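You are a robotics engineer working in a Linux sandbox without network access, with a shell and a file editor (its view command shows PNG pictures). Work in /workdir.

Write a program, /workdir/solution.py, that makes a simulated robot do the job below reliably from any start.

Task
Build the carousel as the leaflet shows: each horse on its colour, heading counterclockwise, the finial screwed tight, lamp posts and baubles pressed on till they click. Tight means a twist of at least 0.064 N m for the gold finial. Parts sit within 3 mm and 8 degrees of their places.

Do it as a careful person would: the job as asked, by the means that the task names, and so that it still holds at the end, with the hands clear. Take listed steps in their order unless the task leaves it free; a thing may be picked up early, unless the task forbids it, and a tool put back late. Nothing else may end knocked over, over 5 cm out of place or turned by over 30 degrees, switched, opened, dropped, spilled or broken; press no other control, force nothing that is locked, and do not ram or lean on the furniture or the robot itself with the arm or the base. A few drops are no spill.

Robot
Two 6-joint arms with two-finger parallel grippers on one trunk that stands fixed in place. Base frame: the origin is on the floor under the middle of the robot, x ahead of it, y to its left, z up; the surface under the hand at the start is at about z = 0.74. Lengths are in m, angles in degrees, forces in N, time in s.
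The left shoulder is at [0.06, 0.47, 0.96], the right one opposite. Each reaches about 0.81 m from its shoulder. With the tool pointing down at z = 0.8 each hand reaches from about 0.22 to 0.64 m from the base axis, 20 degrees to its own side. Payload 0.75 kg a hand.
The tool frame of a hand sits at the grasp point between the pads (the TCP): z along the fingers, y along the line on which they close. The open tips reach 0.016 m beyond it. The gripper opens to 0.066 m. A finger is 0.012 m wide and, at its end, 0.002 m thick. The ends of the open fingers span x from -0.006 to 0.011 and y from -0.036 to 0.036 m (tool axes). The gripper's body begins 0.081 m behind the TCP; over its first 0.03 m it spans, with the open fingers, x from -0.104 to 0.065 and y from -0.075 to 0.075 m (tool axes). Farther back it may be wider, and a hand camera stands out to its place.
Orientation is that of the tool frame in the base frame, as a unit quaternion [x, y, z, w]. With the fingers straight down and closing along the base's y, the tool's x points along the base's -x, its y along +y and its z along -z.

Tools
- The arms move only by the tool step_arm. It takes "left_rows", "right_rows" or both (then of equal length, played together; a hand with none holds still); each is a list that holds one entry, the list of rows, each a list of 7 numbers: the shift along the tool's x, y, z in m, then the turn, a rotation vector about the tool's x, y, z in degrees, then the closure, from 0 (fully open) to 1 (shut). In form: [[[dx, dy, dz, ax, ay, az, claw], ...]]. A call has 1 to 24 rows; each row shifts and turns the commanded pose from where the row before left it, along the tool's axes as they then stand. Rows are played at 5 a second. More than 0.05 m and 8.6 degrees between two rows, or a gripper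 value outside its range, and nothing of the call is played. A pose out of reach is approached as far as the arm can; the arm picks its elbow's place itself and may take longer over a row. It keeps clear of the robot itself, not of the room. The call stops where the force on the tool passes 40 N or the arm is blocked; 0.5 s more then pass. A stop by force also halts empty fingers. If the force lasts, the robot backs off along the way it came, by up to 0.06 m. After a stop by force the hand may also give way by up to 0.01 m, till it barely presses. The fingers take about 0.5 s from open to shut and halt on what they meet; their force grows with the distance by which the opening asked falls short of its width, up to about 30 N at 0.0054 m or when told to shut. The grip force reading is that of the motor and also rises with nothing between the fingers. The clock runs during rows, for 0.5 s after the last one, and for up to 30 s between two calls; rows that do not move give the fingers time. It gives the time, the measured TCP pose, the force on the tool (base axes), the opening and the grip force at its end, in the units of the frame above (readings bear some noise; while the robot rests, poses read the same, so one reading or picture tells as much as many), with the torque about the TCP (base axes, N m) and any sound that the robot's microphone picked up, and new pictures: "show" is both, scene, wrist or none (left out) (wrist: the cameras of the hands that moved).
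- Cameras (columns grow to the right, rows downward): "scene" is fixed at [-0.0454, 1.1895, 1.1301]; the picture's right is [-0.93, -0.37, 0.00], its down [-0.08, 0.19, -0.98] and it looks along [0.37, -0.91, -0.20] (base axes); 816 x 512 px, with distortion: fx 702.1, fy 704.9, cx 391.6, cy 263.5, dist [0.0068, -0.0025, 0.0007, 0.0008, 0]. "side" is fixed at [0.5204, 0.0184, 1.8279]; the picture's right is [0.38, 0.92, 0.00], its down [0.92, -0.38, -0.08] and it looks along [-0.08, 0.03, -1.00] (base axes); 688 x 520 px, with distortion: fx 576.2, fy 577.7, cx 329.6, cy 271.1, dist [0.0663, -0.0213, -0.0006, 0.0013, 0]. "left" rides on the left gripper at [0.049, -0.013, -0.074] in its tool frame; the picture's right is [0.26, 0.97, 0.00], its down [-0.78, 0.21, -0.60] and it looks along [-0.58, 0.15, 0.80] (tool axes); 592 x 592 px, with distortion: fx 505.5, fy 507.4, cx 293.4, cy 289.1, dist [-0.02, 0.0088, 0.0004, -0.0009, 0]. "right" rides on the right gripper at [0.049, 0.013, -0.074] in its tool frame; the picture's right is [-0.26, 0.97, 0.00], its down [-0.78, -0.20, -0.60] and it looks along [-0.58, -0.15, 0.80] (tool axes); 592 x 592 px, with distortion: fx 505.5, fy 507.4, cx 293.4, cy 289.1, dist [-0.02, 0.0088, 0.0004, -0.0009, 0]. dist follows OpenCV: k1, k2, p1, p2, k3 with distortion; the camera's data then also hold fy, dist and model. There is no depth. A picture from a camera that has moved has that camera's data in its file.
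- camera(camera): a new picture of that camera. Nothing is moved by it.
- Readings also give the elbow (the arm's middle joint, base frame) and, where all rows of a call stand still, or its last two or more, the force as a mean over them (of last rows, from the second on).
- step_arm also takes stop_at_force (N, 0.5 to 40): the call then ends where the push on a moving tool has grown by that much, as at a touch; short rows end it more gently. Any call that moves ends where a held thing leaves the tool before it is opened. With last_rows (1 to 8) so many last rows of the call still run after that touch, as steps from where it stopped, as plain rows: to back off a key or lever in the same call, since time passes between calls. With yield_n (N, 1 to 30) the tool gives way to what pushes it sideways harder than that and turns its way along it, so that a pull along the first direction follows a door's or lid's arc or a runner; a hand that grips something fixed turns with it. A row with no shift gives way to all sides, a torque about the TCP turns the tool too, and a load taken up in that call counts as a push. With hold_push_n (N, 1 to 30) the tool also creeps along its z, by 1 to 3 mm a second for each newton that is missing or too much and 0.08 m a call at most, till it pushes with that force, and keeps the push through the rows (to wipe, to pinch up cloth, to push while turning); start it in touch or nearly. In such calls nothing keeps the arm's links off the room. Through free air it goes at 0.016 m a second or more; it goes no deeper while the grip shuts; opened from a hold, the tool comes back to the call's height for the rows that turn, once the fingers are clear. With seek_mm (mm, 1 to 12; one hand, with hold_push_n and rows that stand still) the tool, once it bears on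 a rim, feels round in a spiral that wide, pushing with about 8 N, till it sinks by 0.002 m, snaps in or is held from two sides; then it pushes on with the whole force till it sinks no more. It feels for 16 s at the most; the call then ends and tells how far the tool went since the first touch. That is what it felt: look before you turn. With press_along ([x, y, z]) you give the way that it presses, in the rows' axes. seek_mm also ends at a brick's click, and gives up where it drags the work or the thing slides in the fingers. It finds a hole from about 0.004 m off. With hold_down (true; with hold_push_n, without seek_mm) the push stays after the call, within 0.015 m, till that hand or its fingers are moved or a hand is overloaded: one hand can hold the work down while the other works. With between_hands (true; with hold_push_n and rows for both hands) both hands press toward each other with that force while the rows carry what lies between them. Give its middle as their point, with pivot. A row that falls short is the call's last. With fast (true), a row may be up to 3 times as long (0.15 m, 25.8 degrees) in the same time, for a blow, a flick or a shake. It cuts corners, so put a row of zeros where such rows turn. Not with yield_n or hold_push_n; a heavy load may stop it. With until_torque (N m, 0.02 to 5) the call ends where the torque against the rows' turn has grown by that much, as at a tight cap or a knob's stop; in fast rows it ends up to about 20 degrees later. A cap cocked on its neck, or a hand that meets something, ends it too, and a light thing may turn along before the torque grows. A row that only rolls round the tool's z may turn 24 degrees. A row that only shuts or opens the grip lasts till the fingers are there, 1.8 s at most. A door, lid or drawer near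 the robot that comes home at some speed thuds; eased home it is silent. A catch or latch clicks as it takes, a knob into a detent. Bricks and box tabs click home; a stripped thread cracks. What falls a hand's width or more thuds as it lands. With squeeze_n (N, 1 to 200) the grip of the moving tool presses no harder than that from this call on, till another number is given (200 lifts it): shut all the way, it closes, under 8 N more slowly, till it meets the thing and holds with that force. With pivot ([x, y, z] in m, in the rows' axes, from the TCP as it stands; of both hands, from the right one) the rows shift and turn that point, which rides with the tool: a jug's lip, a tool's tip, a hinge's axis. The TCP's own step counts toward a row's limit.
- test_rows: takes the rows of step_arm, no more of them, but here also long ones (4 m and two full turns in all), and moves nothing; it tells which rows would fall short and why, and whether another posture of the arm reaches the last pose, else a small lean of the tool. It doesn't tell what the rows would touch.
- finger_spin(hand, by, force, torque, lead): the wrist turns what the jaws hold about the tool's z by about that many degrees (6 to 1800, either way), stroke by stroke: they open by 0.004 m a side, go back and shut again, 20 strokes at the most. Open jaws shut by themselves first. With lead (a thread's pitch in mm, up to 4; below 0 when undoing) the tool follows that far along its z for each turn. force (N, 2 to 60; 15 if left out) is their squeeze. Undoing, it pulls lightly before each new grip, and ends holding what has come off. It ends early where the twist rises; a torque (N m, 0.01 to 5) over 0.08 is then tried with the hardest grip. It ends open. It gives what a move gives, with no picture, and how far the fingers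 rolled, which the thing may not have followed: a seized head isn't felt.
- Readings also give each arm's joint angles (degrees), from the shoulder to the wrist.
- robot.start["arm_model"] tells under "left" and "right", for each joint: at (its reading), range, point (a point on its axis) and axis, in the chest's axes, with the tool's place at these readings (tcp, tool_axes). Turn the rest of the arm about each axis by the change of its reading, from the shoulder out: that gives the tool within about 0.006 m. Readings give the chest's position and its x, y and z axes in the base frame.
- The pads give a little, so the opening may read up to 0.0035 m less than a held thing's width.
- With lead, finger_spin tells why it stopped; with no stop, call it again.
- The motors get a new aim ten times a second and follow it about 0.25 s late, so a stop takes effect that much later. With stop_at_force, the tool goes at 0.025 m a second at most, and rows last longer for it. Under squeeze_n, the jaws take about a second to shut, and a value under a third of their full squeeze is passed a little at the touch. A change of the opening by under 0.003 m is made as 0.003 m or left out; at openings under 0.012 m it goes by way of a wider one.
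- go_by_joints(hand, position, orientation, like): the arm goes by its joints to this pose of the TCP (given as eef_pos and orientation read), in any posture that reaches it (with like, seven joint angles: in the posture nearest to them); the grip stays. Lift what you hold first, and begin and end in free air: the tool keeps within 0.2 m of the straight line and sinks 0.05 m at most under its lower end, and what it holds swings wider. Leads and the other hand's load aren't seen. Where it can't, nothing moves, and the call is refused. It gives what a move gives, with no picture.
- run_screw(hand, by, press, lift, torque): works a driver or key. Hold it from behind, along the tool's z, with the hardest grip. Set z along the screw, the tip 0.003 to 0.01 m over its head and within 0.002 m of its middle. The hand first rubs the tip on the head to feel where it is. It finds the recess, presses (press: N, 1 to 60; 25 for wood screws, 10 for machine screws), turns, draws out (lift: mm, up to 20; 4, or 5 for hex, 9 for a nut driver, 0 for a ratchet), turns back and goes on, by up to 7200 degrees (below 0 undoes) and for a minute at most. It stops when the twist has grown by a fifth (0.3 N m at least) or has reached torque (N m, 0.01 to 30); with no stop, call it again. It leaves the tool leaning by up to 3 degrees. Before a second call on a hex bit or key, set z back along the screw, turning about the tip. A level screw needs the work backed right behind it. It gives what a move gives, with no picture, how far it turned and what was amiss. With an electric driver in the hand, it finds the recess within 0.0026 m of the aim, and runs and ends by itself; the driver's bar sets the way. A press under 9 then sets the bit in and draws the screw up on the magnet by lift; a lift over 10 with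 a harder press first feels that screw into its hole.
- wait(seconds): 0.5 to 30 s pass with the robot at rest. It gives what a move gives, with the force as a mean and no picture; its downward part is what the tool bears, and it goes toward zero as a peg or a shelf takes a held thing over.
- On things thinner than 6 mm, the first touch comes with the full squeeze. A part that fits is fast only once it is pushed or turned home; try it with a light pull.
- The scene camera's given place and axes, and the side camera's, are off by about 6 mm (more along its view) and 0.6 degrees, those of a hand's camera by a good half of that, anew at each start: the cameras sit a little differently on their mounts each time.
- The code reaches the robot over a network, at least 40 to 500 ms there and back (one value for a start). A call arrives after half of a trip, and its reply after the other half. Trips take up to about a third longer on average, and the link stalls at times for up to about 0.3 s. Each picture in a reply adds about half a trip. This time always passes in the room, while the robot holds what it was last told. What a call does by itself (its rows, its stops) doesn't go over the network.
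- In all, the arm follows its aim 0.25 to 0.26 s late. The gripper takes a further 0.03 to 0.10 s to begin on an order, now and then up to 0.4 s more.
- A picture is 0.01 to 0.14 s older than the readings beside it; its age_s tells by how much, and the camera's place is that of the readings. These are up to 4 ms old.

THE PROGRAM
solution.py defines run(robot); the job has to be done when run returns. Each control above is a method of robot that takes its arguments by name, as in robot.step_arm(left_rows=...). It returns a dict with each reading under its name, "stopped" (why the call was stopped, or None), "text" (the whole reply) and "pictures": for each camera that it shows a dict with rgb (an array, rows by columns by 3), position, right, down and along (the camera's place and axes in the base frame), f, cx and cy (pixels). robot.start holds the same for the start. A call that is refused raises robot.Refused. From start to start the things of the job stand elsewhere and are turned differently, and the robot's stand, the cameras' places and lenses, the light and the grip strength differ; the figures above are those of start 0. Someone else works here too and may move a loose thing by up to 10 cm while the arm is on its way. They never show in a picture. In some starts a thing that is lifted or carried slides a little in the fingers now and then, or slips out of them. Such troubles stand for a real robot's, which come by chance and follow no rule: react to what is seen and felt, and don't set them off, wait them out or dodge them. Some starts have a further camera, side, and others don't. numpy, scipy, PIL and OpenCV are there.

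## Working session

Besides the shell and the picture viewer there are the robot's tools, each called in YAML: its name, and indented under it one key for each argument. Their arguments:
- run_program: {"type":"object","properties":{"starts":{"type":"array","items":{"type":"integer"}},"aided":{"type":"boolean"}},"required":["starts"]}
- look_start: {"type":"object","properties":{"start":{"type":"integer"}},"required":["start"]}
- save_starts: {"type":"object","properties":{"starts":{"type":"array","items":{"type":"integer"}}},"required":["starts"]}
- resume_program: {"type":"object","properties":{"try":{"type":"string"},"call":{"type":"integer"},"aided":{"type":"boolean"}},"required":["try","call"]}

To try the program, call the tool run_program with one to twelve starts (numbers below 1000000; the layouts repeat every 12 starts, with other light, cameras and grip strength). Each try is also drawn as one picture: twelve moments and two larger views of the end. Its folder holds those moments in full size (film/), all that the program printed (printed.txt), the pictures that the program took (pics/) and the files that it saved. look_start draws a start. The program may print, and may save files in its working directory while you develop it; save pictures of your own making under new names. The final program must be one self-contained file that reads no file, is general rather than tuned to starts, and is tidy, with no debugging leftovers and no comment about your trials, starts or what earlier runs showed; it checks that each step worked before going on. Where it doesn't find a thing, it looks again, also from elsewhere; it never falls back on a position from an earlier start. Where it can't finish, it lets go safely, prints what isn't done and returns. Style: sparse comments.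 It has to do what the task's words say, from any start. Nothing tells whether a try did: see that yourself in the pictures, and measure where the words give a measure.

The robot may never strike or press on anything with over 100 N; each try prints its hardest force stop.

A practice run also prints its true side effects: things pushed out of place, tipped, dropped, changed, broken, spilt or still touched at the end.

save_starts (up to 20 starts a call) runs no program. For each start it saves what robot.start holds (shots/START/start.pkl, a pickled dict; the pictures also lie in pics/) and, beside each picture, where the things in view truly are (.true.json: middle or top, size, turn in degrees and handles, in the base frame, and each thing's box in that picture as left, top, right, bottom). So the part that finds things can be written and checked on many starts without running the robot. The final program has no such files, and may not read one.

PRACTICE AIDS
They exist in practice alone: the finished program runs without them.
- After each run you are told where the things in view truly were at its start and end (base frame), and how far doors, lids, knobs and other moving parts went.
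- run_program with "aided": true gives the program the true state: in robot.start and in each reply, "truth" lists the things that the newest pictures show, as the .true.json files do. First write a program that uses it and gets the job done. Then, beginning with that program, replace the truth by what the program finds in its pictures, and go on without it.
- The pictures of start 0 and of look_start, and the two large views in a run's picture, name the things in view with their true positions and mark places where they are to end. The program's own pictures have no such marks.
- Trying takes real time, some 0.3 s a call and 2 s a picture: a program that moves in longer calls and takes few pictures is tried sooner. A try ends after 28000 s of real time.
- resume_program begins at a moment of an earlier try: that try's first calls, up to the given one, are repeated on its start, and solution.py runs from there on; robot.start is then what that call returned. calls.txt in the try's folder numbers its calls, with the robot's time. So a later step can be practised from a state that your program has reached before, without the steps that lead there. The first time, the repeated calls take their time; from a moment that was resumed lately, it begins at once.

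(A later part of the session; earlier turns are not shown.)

run_program:
  starts: [24,25,26,27,28,29,30,31,32,33,34,35]
  aided: true

```text
start 24: the program ran to its end; ended at 471 s after 187 calls; force stops 0; side effects: none; picture: runs/027_start24/film.png
truly, at the start (base frame, m): pink horse middle [0.371, -0.019, 0.784], turned 127.0 degrees; teal horse middle [0.383, 0.048, 0.784], turned -172.0 degrees; purple horse middle [0.53, -0.045, 0.789], turned -90.0 degrees; white horse middle [0.31, -0.138, 0.784], turned 173.0 degrees; lower column middle [0.474, -0.33, 0.765], turned -93.0 degrees; upper column middle [0.53, -0.195, 0.797], turned -90.0 degrees; striped canopy middle [0.39, 0.314, 0.772], turned -11.0 degrees; lamp post middle [0.653, -0.068, 0.753], turned -6.0 degrees; lamp post middle [0.578, -0.094, 0.759], turned -20.0 degrees; lamp post middle [0.605, 0.199, 0.759], turned -74.0 degrees; lamp post middle [0.578, -0.155, 0.759], turned 57.0 degrees; gold finial middle [0.404, 0.19, 0.752], turned 78.0 degrees; purple bauble middle [0.572, 0.396, 0.76], turned 142.0 degrees; purple bauble middle [0.627, 0.343, 0.763], turned -90.0 degrees; purple bauble middle [0.629, 0.073, 0.76], turned -143.0 degrees; purple bauble middle [0.666, 0.113, 0.748], turned -91.0 degrees
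truly, at the end (base frame, m): pink horse middle [0.371, -0.019, 0.784], turned 127.0 degrees; teal horse middle [0.332, 0.076, 0.784], turned -1.0 degrees; purple horse middle [0.53, -0.045, 0.789], turned -90.0 degrees; white horse middle [0.31, -0.138, 0.784], turned 173.0 degrees; lower column middle [0.474, -0.33, 0.765], turned -93.0 degrees; upper column middle [0.53, -0.195, 0.797], turned -90.0 degrees; striped canopy middle [0.39, 0.314, 0.772], turned -11.0 degrees; lamp post middle [0.653, -0.068, 0.753], turned -4.0 degrees; lamp post middle [0.578, -0.094, 0.759], turned -20.0 degrees; lamp post middle [0.521, 0.254, 0.759], turned 120.0 degrees; lamp post middle [0.578, -0.155, 0.759], turned 57.0 degrees; gold finial middle [0.404, 0.19, 0.752], turned 78.0 degrees; purple bauble middle [0.572, 0.396, 0.76], turned 142.0 degrees; purple bauble middle [0.627, 0.343, 0.763], turned -90.0 degrees; purple bauble middle [0.623, 0.108, 0.76], turned 179.0 degrees; purple bauble middle [0.528, 0.336, 0.76], turned -88.0 degrees
done 0 t471 END the bauble cannot be pushed

start 25: the program ran to its end; ended at 1962 s after 1003 calls; force stops 0; side effects: none; picture: runs/027_start25/film.png
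truly, at the start (base frame, m): pink horse middle [0.318, -0.239, 0.784], turned -108.0 degrees; teal horse middle [0.355, -0.107, 0.784], turned 8.0 degrees; purple horse middle [0.53, -0.245, 0.789], turned -90.0 degrees; white horse middle [0.325, -0.159, 0.784], turned -109.0 degrees; lower column middle [0.462, -0.452, 0.765], turned -54.0 degrees; upper column middle [0.355, -0.412, 0.757], turned -67.0 degrees; striped canopy middle [0.427, 0.092, 0.775], turned 3.0 degrees; lamp post middle [0.629, -0.318, 0.759], turned -18.0 degrees; lamp post middle [0.676, -0.306, 0.747], turned 38.0 degrees; lamp post middle [0.642, -0.192, 0.759], turned 58.0 degrees; lamp post middle [0.606, -0.402, 0.759], turned -65.0 degrees; gold finial middle [0.498, 0.212, 0.764], turned -125.0 degrees; purple bauble middle [0.565, 0.167, 0.76], turned 21.0 degrees; purple bauble middle [0.629, 0.172, 0.76], turned 72.0 degrees; purple bauble middle [0.638, -0.081, 0.76], turned -20.0 degrees; purple bauble middle [0.602, 0.09, 0.76], turned -58.0 degrees
truly, at the end (base frame, m): pink horse middle [0.478, -0.105, 0.824], turned -91.0 degrees; teal horse middle [0.53, -0.148, 0.824], turned 0.0 degrees; purple horse middle [0.574, -0.097, 0.824], turned 90.0 degrees; white horse middle [0.522, -0.052, 0.824], turned 179.0 degrees; lower column middle [0.526, -0.101, 0.805], turned 179.0 degrees; upper column middle [0.526, -0.101, 0.872], turned 88.0 degrees; striped canopy middle [0.526, -0.1, 0.893], turned 1.0 degrees; lamp post middle [0.573, -0.054, 0.813], turned 168.0 degrees; lamp post middle [0.478, -0.147, 0.813], turned -101.0 degrees; lamp post middle [0.479, -0.053, 0.813], turned 19.0 degrees; lamp post middle [0.572, -0.148, 0.813], turned -94.0 degrees;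 gold finial middle [0.526, -0.101, 0.933], turned 65.0 degrees; purple bauble middle [0.528, -0.154, 0.902], turned 156.0 degrees; purple bauble middle [0.472, -0.102, 0.902], turned 78.0 degrees; purple bauble middle [0.525, -0.046, 0.902], turned -143.0 degrees; purple bauble middle [0.58, -0.099, 0.902], turned 32.0 degrees
done 16 t1962 ok

start 26: the program ran to its end; ended at 1700 s after 977 calls; force stops 4, the hardest at 40 N; side effects: none; picture: runs/027_start26/film.png
truly, at the start (base frame, m): pink horse middle [0.345, -0.15, 0.784], turned 109.0 degrees; teal horse middle [0.322, -0.049, 0.784], turned -11.0 degrees; purple horse middle [0.358, 0.06, 0.784], turned 22.0 degrees; white horse middle [0.38, 0.003, 0.784], turned -103.0 degrees; lower column middle [0.37, -0.184, 0.757], turned 96.0 degrees; upper column middle [0.53, -0.195, 0.797], turned -90.0 degrees; striped canopy middle [0.51, 0.28, 0.775], turned -90.0 degrees; lamp post middle [0.644, 0.205, 0.759], turned -1.0 degrees; lamp post middle [0.62, -0.033, 0.759], turned -63.0 degrees; lamp post middle [0.558, -0.124, 0.759], turned 64.0 degrees; lamp post middle [0.655, -0.138, 0.753], turned -15.0 degrees; gold finial middle [0.389, 0.24, 0.752], turned -166.0 degrees; purple bauble middle [0.6, 0.386, 0.76], turned -147.0 degrees; purple bauble middle [0.627, 0.343, 0.763], turned -90.0 degrees; purple bauble middle [0.649, 0.311, 0.76], turned -89.0 degrees; purple bauble middle [0.627, 0.239, 0.763], turned -90.0 degrees
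truly, at the end (base frame, m): pink horse middle [0.478, 0.096, 0.824], turned -91.0 degrees; teal horse middle [0.529, 0.052, 0.824], turned 0.0 degrees; purple horse middle [0.574, 0.104, 0.824], turned 89.0 degrees; white horse middle [0.522, 0.148, 0.824], turned 180.0 degrees; lower column middle [0.526, 0.1, 0.805], turned 179.0 degrees; upper column middle [0.525, 0.1, 0.872], turned -2.0 degrees; striped canopy middle [0.526, 0.101, 0.893], turned -1.0 degrees; lamp post middle [0.572, 0.052, 0.813], turned -174.0 degrees; lamp post middle [0.479, 0.148, 0.813], turned -87.0 degrees; lamp post middle [0.573, 0.146, 0.813], turned 103.0 degrees; lamp post middle [0.478, 0.054, 0.813], turned -173.0 degrees; gold finial middle [0.525, 0.1, 0.933], turned -23.0 degrees; purple bauble middle [0.472, 0.102, 0.902], turned 84.0 degrees; purple bauble middle [0.527, 0.155, 0.902], turned -112.0 degrees; purple bauble middle [0.525, 0.047, 0.902], turned -173.0 degrees; purple bauble middle [0.58, 0.099, 0.902], turned -87.0 degrees
done 16 t1700 ok

start 27: the program ran to its end; ended at 582 s after 237 calls; force stops 0; side effects: none; picture: runs/027_start27/film.png
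truly, at the start (base frame, m): pink horse middle [0.465, -0.33, 0.789], turned -90.0 degrees; teal horse middle [0.367, -0.179, 0.784], turned -165.0 degrees; purple horse middle [0.357, -0.128, 0.784], turned -171.0 degrees; white horse middle [0.53, -0.33, 0.789], turned -90.0 degrees; lower column middle [0.448, -0.455, 0.765], turned 107.0 degrees; upper column middle [0.329, -0.313, 0.792], turned -138.0 degrees; striped canopy middle [0.468, 0.081, 0.775], turned 105.0 degrees; lamp post middle [0.664, -0.267, 0.747], turned -12.0 degrees; lamp post middle [0.636, -0.108, 0.759], turned 29.0 degrees; lamp post middle [0.642, -0.144, 0.757], turned 25.0 degrees; lamp post middle [0.653, -0.39, 0.755], turned -14.0 degrees; gold finial middle [0.536, 0.221, 0.764], turned -2.0 degrees; purple bauble middle [0.569, 0.195, 0.76], turned -167.0 degrees; purple bauble middle [0.627, 0.184, 0.76], turned -134.0 degrees; purple bauble middle [0.593, 0.114, 0.76], turned -75.0 degrees; purple bauble middle [0.59, -0.201, 0.76], turned -106.0 degrees
truly, at the end (base frame, m): pink horse middle [0.442, -0.584, 0.784], turned 0.0 degrees; teal horse middle [0.328, -0.202, 0.784], turned 30.0 degrees; purple horse middle [0.33, 0.087, 0.755], turned 60.0 degrees; white horse middle [0.53, -0.33, 0.789], turned -90.0 degrees; lower column middle [0.448, -0.455, 0.765], turned 107.0 degrees; upper column middle [0.329, -0.313, 0.792], turned -138.0 degrees; striped canopy middle [0.468, 0.081, 0.775], turned 105.0 degrees; lamp post middle [0.663, -0.273, 0.747], turned -11.0 degrees; lamp post middle [0.685, -0.04, 0.747], turned 9.0 degrees; lamp post middle [0.367, -0.116, 0.747], turned 31.0 degrees; lamp post middle [0.653, -0.39, 0.755], turned -14.0 degrees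; gold finial middle [0.536, 0.221, 0.764], turned -2.0 degrees; purple bauble middle [0.569, 0.195, 0.76], turned -167.0 degrees; purple bauble middle [0.627, 0.184, 0.76], turned -134.0 degrees; purple bauble middle [0.593, 0.114, 0.76], turned -75.0 degrees; purple bauble middle [0.324, -0.068, 0.748], turned 104.0 degrees
done 0 t582 END no hand can bring the white horse to its place

start 28: the program ran to its end; ended at 1727 s after 975 calls; force stops 0; side effects: none; picture: runs/027_start28/film.png
truly, at the start (base frame, m): pink horse middle [0.403, -0.268, 0.784], turned 68.0 degrees; teal horse middle [0.465, -0.145, 0.789], turned -90.0 degrees; purple horse middle [0.53, -0.145, 0.789], turned -90.0 degrees; white horse middle [0.53, -0.23, 0.789], turned -90.0 degrees; lower column middle [0.329, -0.373, 0.765], turned -146.0 degrees; upper column middle [0.341, -0.063, 0.792], turned 151.0 degrees; striped canopy middle [0.51, 0.18, 0.775], turned -90.0 degrees; lamp post middle [0.656, -0.185, 0.753], turned -60.0 degrees; lamp post middle [0.625, -0.068, 0.759], turned -22.0 degrees; lamp post middle [0.64, -0.222, 0.759], turned -74.0 degrees; lamp post middle [0.615, -0.302, 0.759], turned -3.0 degrees; gold finial middle [0.475, 0.308, 0.764], turned -32.0 degrees; purple bauble middle [0.611, 0.281, 0.76], turned 17.0 degrees; purple bauble middle [0.564, 0.297, 0.76], turned 66.0 degrees; purple bauble middle [0.682, 0.232, 0.748], turned 82.0 degrees; purple bauble middle [0.637, 0.094, 0.76], turned -37.0 degrees
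truly, at the end (base frame, m): pink horse middle [0.478, -0.005, 0.824], turned -90.0 degrees; teal horse middle [0.529, -0.049, 0.824], turned 0.0 degrees; purple horse middle [0.573, 0.004, 0.824], turned 90.0 degrees; white horse middle [0.521, 0.048, 0.824], turned 180.0 degrees; lower column middle [0.525, -0.001, 0.805], turned 88.0 degrees; upper column middle [0.526, -0.001, 0.872], turned 87.0 degrees; striped canopy middle [0.526, -0.001, 0.893], turned 178.0 degrees; lamp post middle [0.478, -0.047, 0.813], turned -79.0 degrees; lamp post middle [0.478, 0.047, 0.813], turned 168.0 degrees; lamp post middle [0.572, -0.048, 0.813], turned -159.0 degrees; lamp post middle [0.572, 0.046, 0.813], turned 136.0 degrees; gold finial middle [0.526, -0.001, 0.933], turned 54.0 degrees; purple bauble middle [0.524, -0.055, 0.902], turned -169.0 degrees; purple bauble middle [0.58, -0.003, 0.902], turned 113.0 degrees; purple bauble middle [0.472, 0.0, 0.902], turned -178.0 degrees; purple bauble middle [0.527, 0.053, 0.902], turned 73.0 degrees
done 16 t1727 ok

start 29: the program ran to its end; ended at 1845 s after 1096 calls; force stops 0; side effects: none; picture: runs/027_start29/film.png
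truly, at the start (base frame, m): pink horse middle [0.465, -0.23, 0.789], turned -90.0 degrees; teal horse middle [0.357, 0.0, 0.784], turned 0.0 degrees; purple horse middle [0.402, -0.081, 0.784], turned -87.0 degrees; white horse middle [0.53, -0.23, 0.789], turned -90.0 degrees; lower column middle [0.414, -0.408, 0.765], turned 160.0 degrees; upper column middle [0.342, -0.184, 0.757], turned 81.0 degrees; striped canopy middle [0.422, 0.226, 0.775], turned 16.0 degrees; lamp post middle [0.566, -0.174, 0.759], turned 9.0 degrees; lamp post middle [0.662, -0.084, 0.747], turned 0.0 degrees; lamp post middle [0.667, -0.178, 0.747], turned -28.0 degrees; lamp post middle [0.59, -0.267, 0.759], turned -14.0 degrees; gold finial middle [0.511, 0.344, 0.749], turned -162.0 degrees; purple bauble middle [0.601, 0.297, 0.76], turned 120.0 degrees; purple bauble middle [0.626, 0.233, 0.76], turned -10.0 degrees; purple bauble middle [0.631, 0.013, 0.76], turned -102.0 degrees; purple bauble middle [0.671, 0.133, 0.748], turned 112.0 degrees
truly, at the end (base frame, m): pink horse middle [0.461, -0.597, 0.784], turned 36.0 degrees; teal horse middle [0.334, 0.077, 0.784], turned -1.0 degrees; purple horse middle [0.574, 0.005, 0.824], turned 90.0 degrees; white horse middle [0.53, -0.264, 0.764], turned -90.0 degrees; lower column middle [0.414, -0.408, 0.765], turned 160.0 degrees; upper column middle [0.342, -0.184, 0.757], turned 81.0 degrees; striped canopy middle [0.422, 0.226, 0.775], turned 16.0 degrees; lamp post middle [0.479, 0.047, 0.813], turned -174.0 degrees; lamp post middle [0.479, -0.047, 0.813], turned 146.0 degrees; lamp post middle [0.573, -0.046, 0.813], turned -15.0 degrees; lamp post middle [0.573, 0.048, 0.813], turned -158.0 degrees; gold finial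 middle [0.511, 0.344, 0.749], turned -162.0 degrees; purple bauble middle [0.601, 0.297, 0.76], turned 120.0 degrees; purple bauble middle [0.626, 0.233, 0.76], turned -10.0 degrees; purple bauble middle [0.619, 0.07, 0.76], turned -152.0 degrees; purple bauble middle [0.671, 0.133, 0.748], turned 112.0 degrees
done 5 t1845 END no white horse is to be found

start 30: the program ran to its end; ended at 1949 s after 1059 calls; force stops 0; side effects: none; picture: runs/027_start30/film.png
truly, at the start (base frame, m): pink horse middle [0.357, -0.256, 0.784], turned -129.0 degrees; teal horse middle [0.353, -0.022, 0.784], turned 3.0 degrees; purple horse middle [0.405, -0.149, 0.784], turned -46.0 degrees; white horse middle [0.343, -0.086, 0.784], turned -165.0 degrees; lower column middle [0.451, -0.403, 0.765], turned 129.0 degrees; upper column middle [0.53, -0.295, 0.797], turned -90.0 degrees; striped canopy middle [0.396, 0.218, 0.772], turned -94.0 degrees; lamp post middle [0.644, 0.066, 0.759], turned -47.0 degrees; lamp post middle [0.592, -0.216, 0.759], turned -76.0 degrees; lamp post middle [0.559, -0.217, 0.759], turned -43.0 degrees; lamp post middle [0.635, -0.3, 0.759], turned -29.0 degrees; gold finial middle [0.509, 0.359, 0.752], turned -173.0 degrees; purple bauble middle [0.627, 0.295, 0.763], turned -90.0 degrees; purple bauble middle [0.591, 0.278, 0.76], turned -4.0 degrees; purple bauble middle [0.662, 0.105, 0.748], turned 35.0 degrees; purple bauble middle [0.623, -0.149, 0.76], turned 114.0 degrees
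truly, at the end (base frame, m): pink horse middle [0.478, -0.004, 0.824], turned -91.0 degrees; teal horse middle [0.53, -0.048, 0.824], turned -1.0 degrees; purple horse middle [0.573, 0.004, 0.824], turned 89.0 degrees; white horse middle [0.521, 0.044, 0.824], turned 179.0 degrees; lower column middle [0.525, 0.0, 0.805], turned 179.0 degrees; upper column middle [0.525, 0.0, 0.872], turned -1.0 degrees; striped canopy middle [0.525, -0.001, 0.893], turned 7.0 degrees; lamp post middle [0.573, 0.047, 0.813], turned 158.0 degrees; lamp post middle [0.479, 0.048, 0.813], turned -124.0 degrees; lamp post middle [0.478, -0.046, 0.813], turned 134.0 degrees; lamp post middle [0.572, -0.047, 0.813], turned 169.0 degrees; gold finial middle [0.525, 0.0, 0.933], turned -9.0 degrees; purple bauble middle [0.531, -0.054, 0.902], turned -139.0 degrees; purple bauble middle [0.471, -0.007, 0.902], turned 69.0 degrees; purple bauble middle [0.579, 0.005, 0.902], turned 109.0 degrees; purple bauble middle [0.519, 0.053, 0.902], turned 169.0 degrees
done 16 t1949 ok

start 31: the program ran to its end; ended at 1738 s after 914 calls; force stops 1, the hardest at 46 N; side effects: none; picture: runs/027_start31/film.png
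truly, at the start (base frame, m): pink horse middle [0.411, -0.026, 0.784], turned 45.0 degrees; teal horse middle [0.412, 0.04, 0.784], turned 43.0 degrees; purple horse middle [0.406, -0.172, 0.784], turned -7.0 degrees; white horse middle [0.403, -0.133, 0.784], turned -170.0 degrees; lower column middle [0.47, -0.279, 0.765], turned 88.0 degrees; upper column middle [0.53, -0.195, 0.797], turned -90.0 degrees; striped canopy middle [0.447, 0.307, 0.775], turned 107.0 degrees; lamp post middle [0.601, -0.048, 0.759], turned -144.0 degrees; lamp post middle [0.565, -0.089, 0.759], turned -65.0 degrees; lamp post middle [0.622, -0.085, 0.759], turned -26.0 degrees; lamp post middle [0.634, -0.186, 0.759], turned 68.0 degrees; gold finial middle [0.552, 0.473, 0.749], turned 177.0 degrees; purple bauble middle [0.598, 0.362, 0.76], turned -37.0 degrees; purple bauble middle [0.583, 0.398, 0.76], turned -165.0 degrees; purple bauble middle [0.637, -0.044, 0.76], turned 77.0 degrees; purple bauble middle [0.571, 0.288, 0.76], turned -107.0 degrees
truly, at the end (base frame, m): pink horse middle [0.478, 0.095, 0.824], turned -90.0 degrees; teal horse middle [0.53, 0.051, 0.824], turned 0.0 degrees; purple horse middle [0.574, 0.104, 0.824], turned 91.0 degrees; white horse middle [0.521, 0.148, 0.824], turned -179.0 degrees; lower column middle [0.525, 0.099, 0.805], turned 90.0 degrees; upper column middle [0.525, 0.099, 0.872], turned 1.0 degrees; striped canopy middle [0.525, 0.1, 0.893], turned 3.0 degrees; lamp post middle [0.479, 0.053, 0.813], turned 40.0 degrees; lamp post middle [0.573, 0.147, 0.813], turned 75.0 degrees; lamp post middle [0.573, 0.053, 0.813], turned -122.0 degrees; lamp post middle [0.479, 0.147, 0.813], turned 73.0 degrees; gold finial middle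 [0.525, 0.099, 0.933], turned 145.0 degrees; purple bauble middle [0.528, 0.046, 0.902], turned 173.0 degrees; purple bauble middle [0.522, 0.154, 0.902], turned 72.0 degrees; purple bauble middle [0.579, 0.103, 0.902], turned -18.0 degrees; purple bauble middle [0.471, 0.097, 0.902], turned 64.0 degrees
done 16 t1738 ok

start 32: the program ran to its end; ended at 1896 s after 1097 calls; force stops 0; side effects: none; picture: runs/027_start32/film.png
truly, at the start (base frame, m): pink horse middle [0.333, -0.226, 0.784], turned 164.0 degrees; teal horse middle [0.346, -0.063, 0.784], turned -31.0 degrees; purple horse middle [0.292, -0.125, 0.784], turned 37.0 degrees; white horse middle [0.53, -0.23, 0.789], turned -90.0 degrees; lower column middle [0.401, -0.328, 0.765], turned 119.0 degrees; upper column middle [0.53, -0.295, 0.797], turned -90.0 degrees; striped canopy middle [0.51, 0.18, 0.775], turned -90.0 degrees; lamp post middle [0.557, -0.162, 0.759], turned 9.0 degrees; lamp post middle [0.663, -0.085, 0.753], turned 29.0 degrees; lamp post middle [0.635, -0.199, 0.759], turned 4.0 degrees; lamp post middle [0.573, -0.277, 0.759], turned 59.0 degrees; gold finial middle [0.51, 0.295, 0.769], turned -90.0 degrees; purple bauble middle [0.593, 0.289, 0.76], turned 138.0 degrees; purple bauble middle [0.659, 0.24, 0.751], turned 18.0 degrees; purple bauble middle [0.662, 0.075, 0.748], turned 81.0 degrees; purple bauble middle [0.575, -0.11, 0.76], turned 162.0 degrees
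truly, at the end (base frame, m): pink horse middle [0.477, -0.004, 0.824], turned -91.0 degrees; teal horse middle [0.53, -0.044, 0.824], turned 0.0 degrees; purple horse middle [0.573, 0.009, 0.824], turned 90.0 degrees; white horse middle [0.521, 0.048, 0.824], turned 180.0 degrees; lower column middle [0.525, 0.001, 0.805], turned -90.0 degrees; upper column middle [0.525, 0.001, 0.872], turned 0.0 degrees; striped canopy middle [0.525, 0.001, 0.893], turned 2.0 degrees; lamp post middle [0.572, 0.047, 0.813], turned -148.0 degrees; lamp post middle [0.478, -0.046, 0.813], turned 168.0 degrees; lamp post middle [0.478, 0.048, 0.813], turned -137.0 degrees; lamp post middle [0.572, -0.047, 0.813], turned -140.0 degrees; gold finial middle [0.525, 0.001, 0.933], turned -154.0 degrees; purple bauble middle [0.523, 0.055, 0.902], turned 93.0 degrees; purple bauble middle [0.579, 0.003, 0.902], turned 96.0 degrees; purple bauble middle [0.527, -0.053, 0.902], turned 88.0 degrees; purple bauble middle [0.471, 0.0, 0.902], turned -158.0 degrees
done 16 t1896 ok

start 33: the program ran to its end; ended at 2225 s after 1049 calls; force stops 0; side effects: none; picture: runs/027_start33/film.png
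truly, at the start (base frame, m): pink horse middle [0.386, -0.015, 0.784], turned 70.0 degrees; teal horse middle [0.465, -0.145, 0.789], turned -90.0 degrees; purple horse middle [0.342, -0.16, 0.784], turned 114.0 degrees; white horse middle [0.53, -0.23, 0.789], turned -90.0 degrees; lower column middle [0.431, -0.381, 0.757], turned -5.0 degrees; upper column middle [0.53, -0.295, 0.797], turned -90.0 degrees; striped canopy middle [0.406, 0.203, 0.773], turned 93.0 degrees; lamp post middle [0.577, 0.113, 0.759], turned 35.0 degrees; lamp post middle [0.555, -0.183, 0.759], turned 83.0 degrees; lamp post middle [0.651, -0.153, 0.755], turned 6.0 degrees; lamp post middle [0.558, -0.255, 0.759], turned -55.0 degrees; gold finial middle [0.41, 0.088, 0.749], turned 105.0 degrees; purple bauble middle [0.584, 0.232, 0.76], turned -172.0 degrees; purple bauble middle [0.634, 0.276, 0.76], turned -100.0 degrees; purple bauble middle [0.642, 0.027, 0.76], turned -60.0 degrees; purple bauble middle [0.585, -0.125, 0.76], turned 156.0 degrees
truly, at the end (base frame, m): pink horse middle [0.478, -0.004, 0.824], turned -90.0 degrees; teal horse middle [0.53, -0.047, 0.824], turned 0.0 degrees; purple horse middle [0.573, 0.005, 0.824], turned 90.0 degrees; white horse middle [0.522, 0.048, 0.824], turned -180.0 degrees; lower column middle [0.526, 0.0, 0.805], turned 88.0 degrees; upper column middle [0.526, 0.0, 0.872], turned -5.0 degrees; striped canopy middle [0.526, 0.001, 0.893], turned -88.0 degrees; lamp post middle [0.573, 0.047, 0.813], turned -172.0 degrees; lamp post middle [0.479, 0.048, 0.813], turned -4.0 degrees; lamp post middle [0.572, -0.047, 0.813], turned -173.0 degrees; lamp post middle [0.478, -0.046, 0.813], turned -151.0 degrees; gold finial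 middle [0.526, 0.0, 0.933], turned -19.0 degrees; purple bauble middle [0.58, 0.003, 0.902], turned 106.0 degrees; purple bauble middle [0.524, 0.055, 0.902], turned 88.0 degrees; purple bauble middle [0.528, -0.053, 0.902], turned 172.0 degrees; purple bauble middle [0.472, -0.002, 0.902], turned -83.0 degrees
done 16 t2225 ok

start 34: the program ran to its end; ended at 2049 s after 1013 calls; force stops 0; side effects: none; picture: runs/027_start34/film.png
truly, at the start (base frame, m): pink horse middle [0.465, -0.33, 0.789], turned -90.0 degrees; teal horse middle [0.353, -0.358, 0.784], turned -132.0 degrees; purple horse middle [0.53, -0.245, 0.789], turned -90.0 degrees; white horse middle [0.409, -0.142, 0.784], turned -89.0 degrees; lower column middle [0.335, -0.426, 0.765], turned 145.0 degrees; upper column middle [0.33, -0.144, 0.792], turned -158.0 degrees; striped canopy middle [0.51, 0.08, 0.775], turned -90.0 degrees; lamp post middle [0.645, -0.139, 0.759], turned -38.0 degrees; lamp post middle [0.635, -0.051, 0.759], turned 67.0 degrees; lamp post middle [0.597, -0.205, 0.759], turned -11.0 degrees; lamp post middle [0.625, -0.373, 0.759], turned -20.0 degrees; gold finial middle [0.462, 0.202, 0.764], turned 78.0 degrees; purple bauble middle [0.598, 0.19, 0.76], turned -122.0 degrees; purple bauble middle [0.612, 0.152, 0.76], turned -23.0 degrees; purple bauble middle [0.677, 0.144, 0.748], turned -25.0 degrees; purple bauble middle [0.674, -0.213, 0.748], turned 178.0 degrees
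truly, at the end (base frame, m): pink horse middle [0.477, -0.104, 0.824], turned -90.0 degrees; teal horse middle [0.53, -0.148, 0.824], turned 0.0 degrees; purple horse middle [0.573, -0.096, 0.824], turned 90.0 degrees; white horse middle [0.522, -0.052, 0.824], turned 180.0 degrees; lower column middle [0.526, -0.1, 0.805], turned -2.0 degrees; upper column middle [0.526, -0.1, 0.872], turned -3.0 degrees; striped canopy middle [0.525, -0.1, 0.893], turned -89.0 degrees; lamp post middle [0.573, -0.053, 0.813], turned 128.0 degrees; lamp post middle [0.478, -0.146, 0.813], turned 85.0 degrees; lamp post middle [0.479, -0.052, 0.813], turned 160.0 degrees; lamp post middle [0.572, -0.147, 0.813], turned -109.0 degrees; gold finial middle [0.526, -0.1, 0.933], turned 8.0 degrees; purple bauble middle [0.579, -0.098, 0.902], turned -124.0 degrees; purple bauble middle [0.527, -0.154, 0.902], turned 144.0 degrees; purple bauble middle [0.524, -0.046, 0.902], turned -37.0 degrees; purple bauble middle [0.471, -0.101, 0.902], turned 133.0 degrees
done 16 t2049 ok

start 35: the program ran to its end; ended at 1994 s after 1055 calls; force stops 0; side effects: none; picture: runs/027_start35/film.png
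truly, at the start (base frame, m): pink horse middle [0.465, -0.33, 0.789], turned -90.0 degrees; teal horse middle [0.405, -0.218, 0.784], turned -37.0 degrees; purple horse middle [0.365, -0.373, 0.784], turned -63.0 degrees; white horse middle [0.53, -0.33, 0.789], turned -90.0 degrees; lower column middle [0.472, -0.478, 0.765], turned -68.0 degrees; upper column middle [0.338, -0.098, 0.757], turned -109.0 degrees; striped canopy middle [0.51, 0.08, 0.775], turned -90.0 degrees; lamp post middle [0.571, -0.21, 0.759], turned -52.0 degrees; lamp post middle [0.569, -0.243, 0.759], turned 79.0 degrees; lamp post middle [0.612, -0.221, 0.759], turned 12.0 degrees; lamp post middle [0.608, -0.394, 0.759], turned -60.0 degrees; gold finial middle [0.547, 0.258, 0.757], turned 91.0 degrees; purple bauble middle [0.606, 0.209, 0.76], turned -130.0 degrees; purple bauble middle [0.612, 0.151, 0.76], turned -35.0 degrees; purple bauble middle [0.639, -0.063, 0.76], turned -92.0 degrees; purple bauble middle [0.641, -0.14, 0.76], turned 56.0 degrees
truly, at the end (base frame, m): pink horse middle [0.478, -0.104, 0.824], turned -90.0 degrees; teal horse middle [0.53, -0.147, 0.824], turned 0.0 degrees; purple horse middle [0.574, -0.095, 0.824], turned 90.0 degrees; white horse middle [0.521, -0.051, 0.824], turned 180.0 degrees; lower column middle [0.526, -0.1, 0.805], turned 179.0 degrees; upper column middle [0.526, -0.099, 0.872], turned 87.0 degrees; striped canopy middle [0.526, -0.099, 0.893], turned -93.0 degrees; lamp post middle [0.573, -0.053, 0.813], turned -96.0 degrees; lamp post middle [0.478, -0.146, 0.813], turned -146.0 degrees; lamp post middle [0.479, -0.052, 0.813], turned -102.0 degrees; lamp post middle [0.572, -0.147, 0.813], turned 160.0 degrees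; gold finial middle [0.526, -0.099, 0.933], turned -33.0 degrees; purple bauble middle [0.472, -0.096, 0.902], turned 102.0 degrees; purple bauble middle [0.523, -0.153, 0.902], turned 163.0 degrees; purple bauble middle [0.529, -0.045, 0.902], turned -178.0 degrees; purple bauble middle [0.58, -0.102, 0.902], turned -123.0 degrees
done 16 t1994 ok
```

```bash
cd /workdir; for s in 24 25 26 27 28 29 30 31 32 33 34 35; do echo "== $s"; grep -h "TROUBLE\|STOPPED" runs/027_start$s/ev.txt | cut -c1-150; done
```

```text
== 24
 156 t339    TROUBLE the bauble cannot be pushed @ build persist make_way open_up rake
 180 t395    TROUBLE the bauble cannot be pushed @ build persist make_way open_up rake
 181 t407    TROUBLE the bauble cannot be pushed @ build persist make_way open_up rake
 182 t419    TROUBLE the bauble cannot be pushed @ build persist make_way open_up rake
 183 t428    TROUBLE the bauble cannot be pushed @ build persist make_way open_up rake
 184 t439    TROUBLE the bauble cannot be pushed @ build persist make_way open_up rake
 185 t449    TROUBLE the bauble cannot be pushed @ build persist make_way open_up rake
 186 t461    TROUBLE the bauble cannot be pushed @ build persist make_way open_up rake
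 187 t471    TROUBLE the bauble cannot be pushed @ build persist make_way open_up rake
== 25
 639 t1235   TROUBLE the left hand falls short @ persist step set_in fetch grasp confirm
== 26
 152 t276   STOPPED press/n3 stopped in row 2 (left hand): the force on the tool passed its limit at 40 N (the readings are from after the stop); the 
 152 t276   TROUBLE the left arm was stopped @ persist step thumb press play take_stock
 175 t313   STOPPED press/n3 stopped in row 2 (left hand): the force on the tool passed its limit at 40 N (the readings are from after the stop); the 
 175 t313   TROUBLE the left arm was stopped @ persist step thumb press play take_stock
 198 t346   STOPPED press/n3 stopped in row 2 (left hand): the force on the tool passed its limit at 40 N (the readings are from after the stop); the 
 198 t346   TROUBLE the left arm was stopped @ persist step thumb press play take_stock
 221 t380   STOPPED press/n3 stopped in row 2 (left hand): the force on the tool passed its limit at 40 N (the readings are from after the stop); the 
 221 t380   TROUBLE the left arm was stopped @ persist step thumb press play take_stock
== 27
  78 t167     TROUBLE the bauble is not where it was @ persist make_way open_up move_aside grasp sight
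  85 t178  TROUBLE the bauble is not where it was @ build persist find sight
 178 t376     TROUBLE the lamp post is not where it was @ persist make_way open_up rake find sight
 230 t487    TROUBLE no hand can bring the white horse to its place @ build persist make_way open_up rake fetch
 231 t501    TROUBLE no hand can bring the white horse to its place @ build persist make_way open_up rake fetch
 232 t514    TROUBLE no hand can bring the white horse to its place @ build persist make_way open_up rake fetch
 233 t527    TROUBLE no hand can bring the white horse to its place @ build persist make_way open_up rake fetch
 234 t541    TROUBLE no hand can bring the white horse to its place @ build persist make_way open_up rake fetch
 235 t555    TROUBLE no hand can bring the white horse to its place @ build persist make_way open_up rake fetch
 236 t569    TROUBLE no hand can bring the white horse to its place @ build persist make_way open_up rake fetch
 237 t582    TROUBLE no hand can bring the white horse to its place @ build persist make_way open_up rake fetch
== 28
 100 t199   STOPPED lift/n3 stopped in row 2 (left hand): the held thing left the tool; the commanded pose is now the measured one
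 100 t199   TROUBLE the lamp post slipped out of the hand @ set_in fetch grasp lift play take_stock
 109 t212  TROUBLE the lamp post is not where it was @ build persist find sight
 811 t1454   TROUBLE the fingers have missed the finial @ build persist step screw wind
== 29
 164 t334      STOPPED hover/n3 stopped (right hand): the held thing left the tool; the commanded pose is now the measured one
 164 t334      TROUBLE the lamp post slipped out of the hand @ hover move travel swing_far swing take_stock
 172 t347  TROUBLE the lamp post is not where it was @ build persist find sight
 488 t930   TROUBLE the white horse is not where it was @ persist step set_in fetch grasp sight
 495 t940  TROUBLE the white horse is not where it was @ build persist find sight
 564 t1043  TROUBLE no white horse is to be found @ build persist step set_in choose
 571 t1062  TROUBLE the white horse is not where it was @ build persist find sight
 640 t1163  TROUBLE no white horse is to be found @ build persist step set_in choose
 647 t1183  TROUBLE the white horse is not where it was @ build persist find sight
 716 t1286  TROUBLE no white horse is to be found @ build persist step set_in choose
 723 t1304  TROUBLE the white horse is not where it was @ build persist find sight
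 792 t1408  TROUBLE no white horse is to be found @ build persist step set_in choose
 799 t1426  TROUBLE the white horse is not where it was @ build persist find sight
 868 t1520  TROUBLE no white horse is to be found @ build persist step set_in choose
 875 t1534  TROUBLE the white horse is not where it was @ build persist find sight
 944 t1626  TROUBLE no white horse is to be found @ build persist step set_in choose
 951 t1641  TROUBLE the white horse is not where it was @ build persist find sight
1020 t1735  TROUBLE no white horse is to be found @ build persist step set_in choose
1027 t1750  TROUBLE the white horse is not where it was @ build persist find sight
1096 t1845  TROUBLE no white horse is to be found @ build persist step set_in choose
== 30
 795 t1471   STOPPED g2/n3 stopped in row 6 (left hand): the held thing left the tool; the commanded pose is now the measured one
 795 t1471   TROUBLE the left arm was stopped @ step screw wind glide play take_stock
== 31
 288 t541   STOPPED press/n3 stopped in row 2 (left hand): the force on the tool passed its limit at 46 N (the readings are from after the stop); the 
 288 t541   TROUBLE the left arm was stopped @ persist step thumb press play take_stock
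 349 t664  TROUBLE the right arm finds no free way @ step inspect watch move_to_best move travel
== 32
== 33
 443 t946   TROUBLE the pink horse is not where it was @ persist step set_in fetch grasp sight
 562 t1206   TROUBLE the canopy is not where it was @ persist step set_in fetch grasp sight
 569 t1219  TROUBLE the canopy is not where it was @ build persist find sight
 617 t1325   TROUBLE the finial slipped out of the hand @ set_in fetch grasp lift play take_stock
 627 t1341  TROUBLE the finial is not where it was @ build persist find sight
== 34
 408 t806   TROUBLE the white horse is not where it was @ persist step set_in fetch grasp sight
 415 t817  TROUBLE the white horse is not where it was @ build persist find sight
== 35
 204 t416   TROUBLE the lamp post is not where it was @ persist step set_in fetch grasp sight
 211 t426  TROUBLE the lamp post is not where it was @ build persist find sight
 371 t716  TROUBLE the lamp post is not in its place @ build persist step inspect
 694 t1330   TROUBLE the left hand falls short @ persist step set_in fetch grasp confirm
```

```bash
cd /workdir; for s in 30 32; do echo "== $s"; grep -h "step \|inspect" runs/027_start$s/ev.txt | cut -c1-150; done
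```

```text
== 30
 136 t274 step 0 post ck=273.6 cpu88 wall712 mem301
 172 t333 step 1 post ck=333.4 cpu92 wall831 mem301
 206 t389 step 2 post ck=388.8 cpu96 wall939 mem301
 255 t470 step 3 post ck=469.5 cpu103 wall1096 mem301
 311 t559 step 4 purpleH ck=558.9 cpu111 wall1268 mem301
 351 t634  inspect -> (-0.3,-0.2,0.1) [-0.3 -0.1  0.3] [true-(0.3,-0.8,-0.1) tilt0 yaw90 vs tilt0 yaw90]
 351 t634 step 5 whiteH ck=633.9 cpu125 wall1406 mem301
 400 t735  inspect -> (0.1,-0.1,0.2) [-0.2 -0.1  0.4] [true-(0.9,0.1,-0.1) tilt0 yaw-180 vs tilt0 yaw-179]
 400 t735 step 6 tealH ck=734.8 cpu146 wall1595 mem301
 434 t794  inspect -> (0.4,-0.2,0.0) [-0.   0.  -0.4] [true-(-0.4,0.2,-0.0) tilt0 yaw0 vs tilt0 yaw0]
 434 t794 step 7 pinkH ck=794.5 cpu154 wall1703 mem301
 467 t857  inspect -> (0.4,0.3,0.2) [-0.5 -0.1  0. ] [true-(-0.4,0.7,-0.2) tilt0 yaw-90 vs tilt0 yaw-89]
 467 t857 step 8 lower ck=857.0 cpu164 wall1801 mem301
 508 t938  inspect -> (0.0,0.1,-0.3) [-0.6 -0.   0.1] [true-(-0.0,-0.1,0.3) tilt0 yaw180 vs tilt0 yaw-179]
 508 t938 step 9 upper ck=937.6 cpu184 wall1962 mem301
 544 t1003  inspect -> (0.1,-0.5,-0.0) [ 0.4 -0.3  0. ] [true-(0.9,-0.2,0.3) tilt0 yaw0 vs tilt0 yaw90]
 544 t1003 step 10 canopy ck=1003.4 cpu193 wall2082 mem301
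 581 t1067  inspect -> (0.6,-0.1,0.2) [0.1 0.3 5.8] [true-(0.4,-0.2,0.1) tilt0 yaw8 vs tilt0 yaw-171]
 581 t1067 step 11 finial ck=1066.7 cpu201 wall2218 mem301
 618 t1133  inspect -> (-0.3,-0.1,0.1) [ 0.1 -0.1  0. ] [true-(0.4,-0.2,-0.4) tilt0 yaw91 vs tilt0 yaw-126]
 795 t1471   TROUBLE the left arm was stopped @ step screw wind glide play take_stock
 798 t1475 step 11 finial ck=1474.7 cpu215 wall3111 mem301
 803 t1482  inspect -> (-0.2,0.3,-6.1) [-0.4  0.1  0. ] [true-(-0.3,-0.1,0.1) tilt0 yaw-4 vs tilt0 yaw-171]
 892 t1662 step 12 bauble ck=1661.7 cpu219 wall3615 mem301
 923 t1711 step 13 bauble ck=1711.1 cpu223 wall3713 mem301
 954 t1765 step 14 bauble ck=1764.9 cpu228 wall3818 mem301
1003 t1851 step 15 bauble ck=1850.9 cpu237 wall3965 mem301
== 32
 225 t409 step 0 post ck=409.3 cpu121 wall945 mem348
 282 t501 step 1 post ck=500.6 cpu129 wall1129 mem348
 318 t554 step 2 post ck=554.4 cpu133 wall1256 mem348
 368 t638 step 3 post ck=638.2 cpu142 wall1420 mem348
 402 t690 step 4 purpleH ck=690.3 cpu147 wall1531 mem348
 438 t754  inspect -> (-0.2,-0.2,0.1) [-0.1 -0.1  0.3] [true-(0.2,-0.8,-0.1) tilt0 yaw90 vs tilt0 yaw90]
 438 t754 step 5 whiteH ck=754.4 cpu161 wall1651 mem348
 474 t814  inspect -> (-0.2,-0.2,0.2) [-0.1  0.  -0.2] [true-(0.2,0.1,-0.2) tilt0 yaw180 vs tilt0 yaw179]
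 474 t814 step 6 tealH ck=814.1 cpu169 wall1763 mem348
 505 t865  inspect -> (0.2,-0.5,-0.1) [-0.2 -0.  -0.1] [true-(-0.2,0.5,0.1) tilt0 yaw0 vs tilt0 yaw0]
 505 t865 step 7 pinkH ck=865.1 cpu177 wall1844 mem348
 539 t923  inspect -> (-0.0,-0.4,0.1) [-0.1 -0.1 -0.2] [true-(0.0,0.4,-0.1) tilt0 yaw-90 vs tilt0 yaw-90]
 539 t923 step 8 lower ck=923.4 cpu187 wall1962 mem348
 596 t1019  inspect -> (0.2,-0.2,-0.3) [-0.5 -0.   0. ] [true-(-0.2,0.2,0.3) tilt0 yaw-90 vs tilt0 yaw0]
 596 t1019 step 9 upper ck=1019.3 cpu201 wall2136 mem348
 632 t1080  inspect -> (0.3,-0.0,0.0) [ 0.7 -0.3 -0. ] [true-(0.5,0.6,0.3) tilt0 yaw1 vs tilt0 yaw90]
 632 t1080 step 10 canopy ck=1080.5 cpu209 wall2252 mem348
 676 t1156  inspect -> (0.5,-0.4,0.5) [-0.2  0.3 -0.5] [true-(0.2,0.1,-0.2) tilt0 yaw2 vs tilt0 yaw91]
 676 t1156 step 11 finial ck=1156.0 cpu222 wall2394 mem348
 708 t1212  inspect -> (-0.0,-0.4,0.1) [ 0.1 -0.1  0. ] [true-(0.4,0.6,-0.6) tilt0 yaw-61 vs tilt0 yaw-132]
 875 t1521 step 12 bauble ck=1520.6 cpu236 wall3217 mem348
 908 t1572 step 13 bauble ck=1571.5 cpu241 wall3316 mem348
 964 t1671 step 14 bauble ck=1671.2 cpu258 wall3509 mem348
1025 t1768 step 15 bauble ck=1768.3 cpu268 wall3686 mem348
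1085 t1874  inspect -> (-0.1,-0.1,0.6) [ 0.6 -2.7  0. ] [true-(0.6,-0.2,-0.3) tilt0 yaw89 vs tilt2 yaw150]
```

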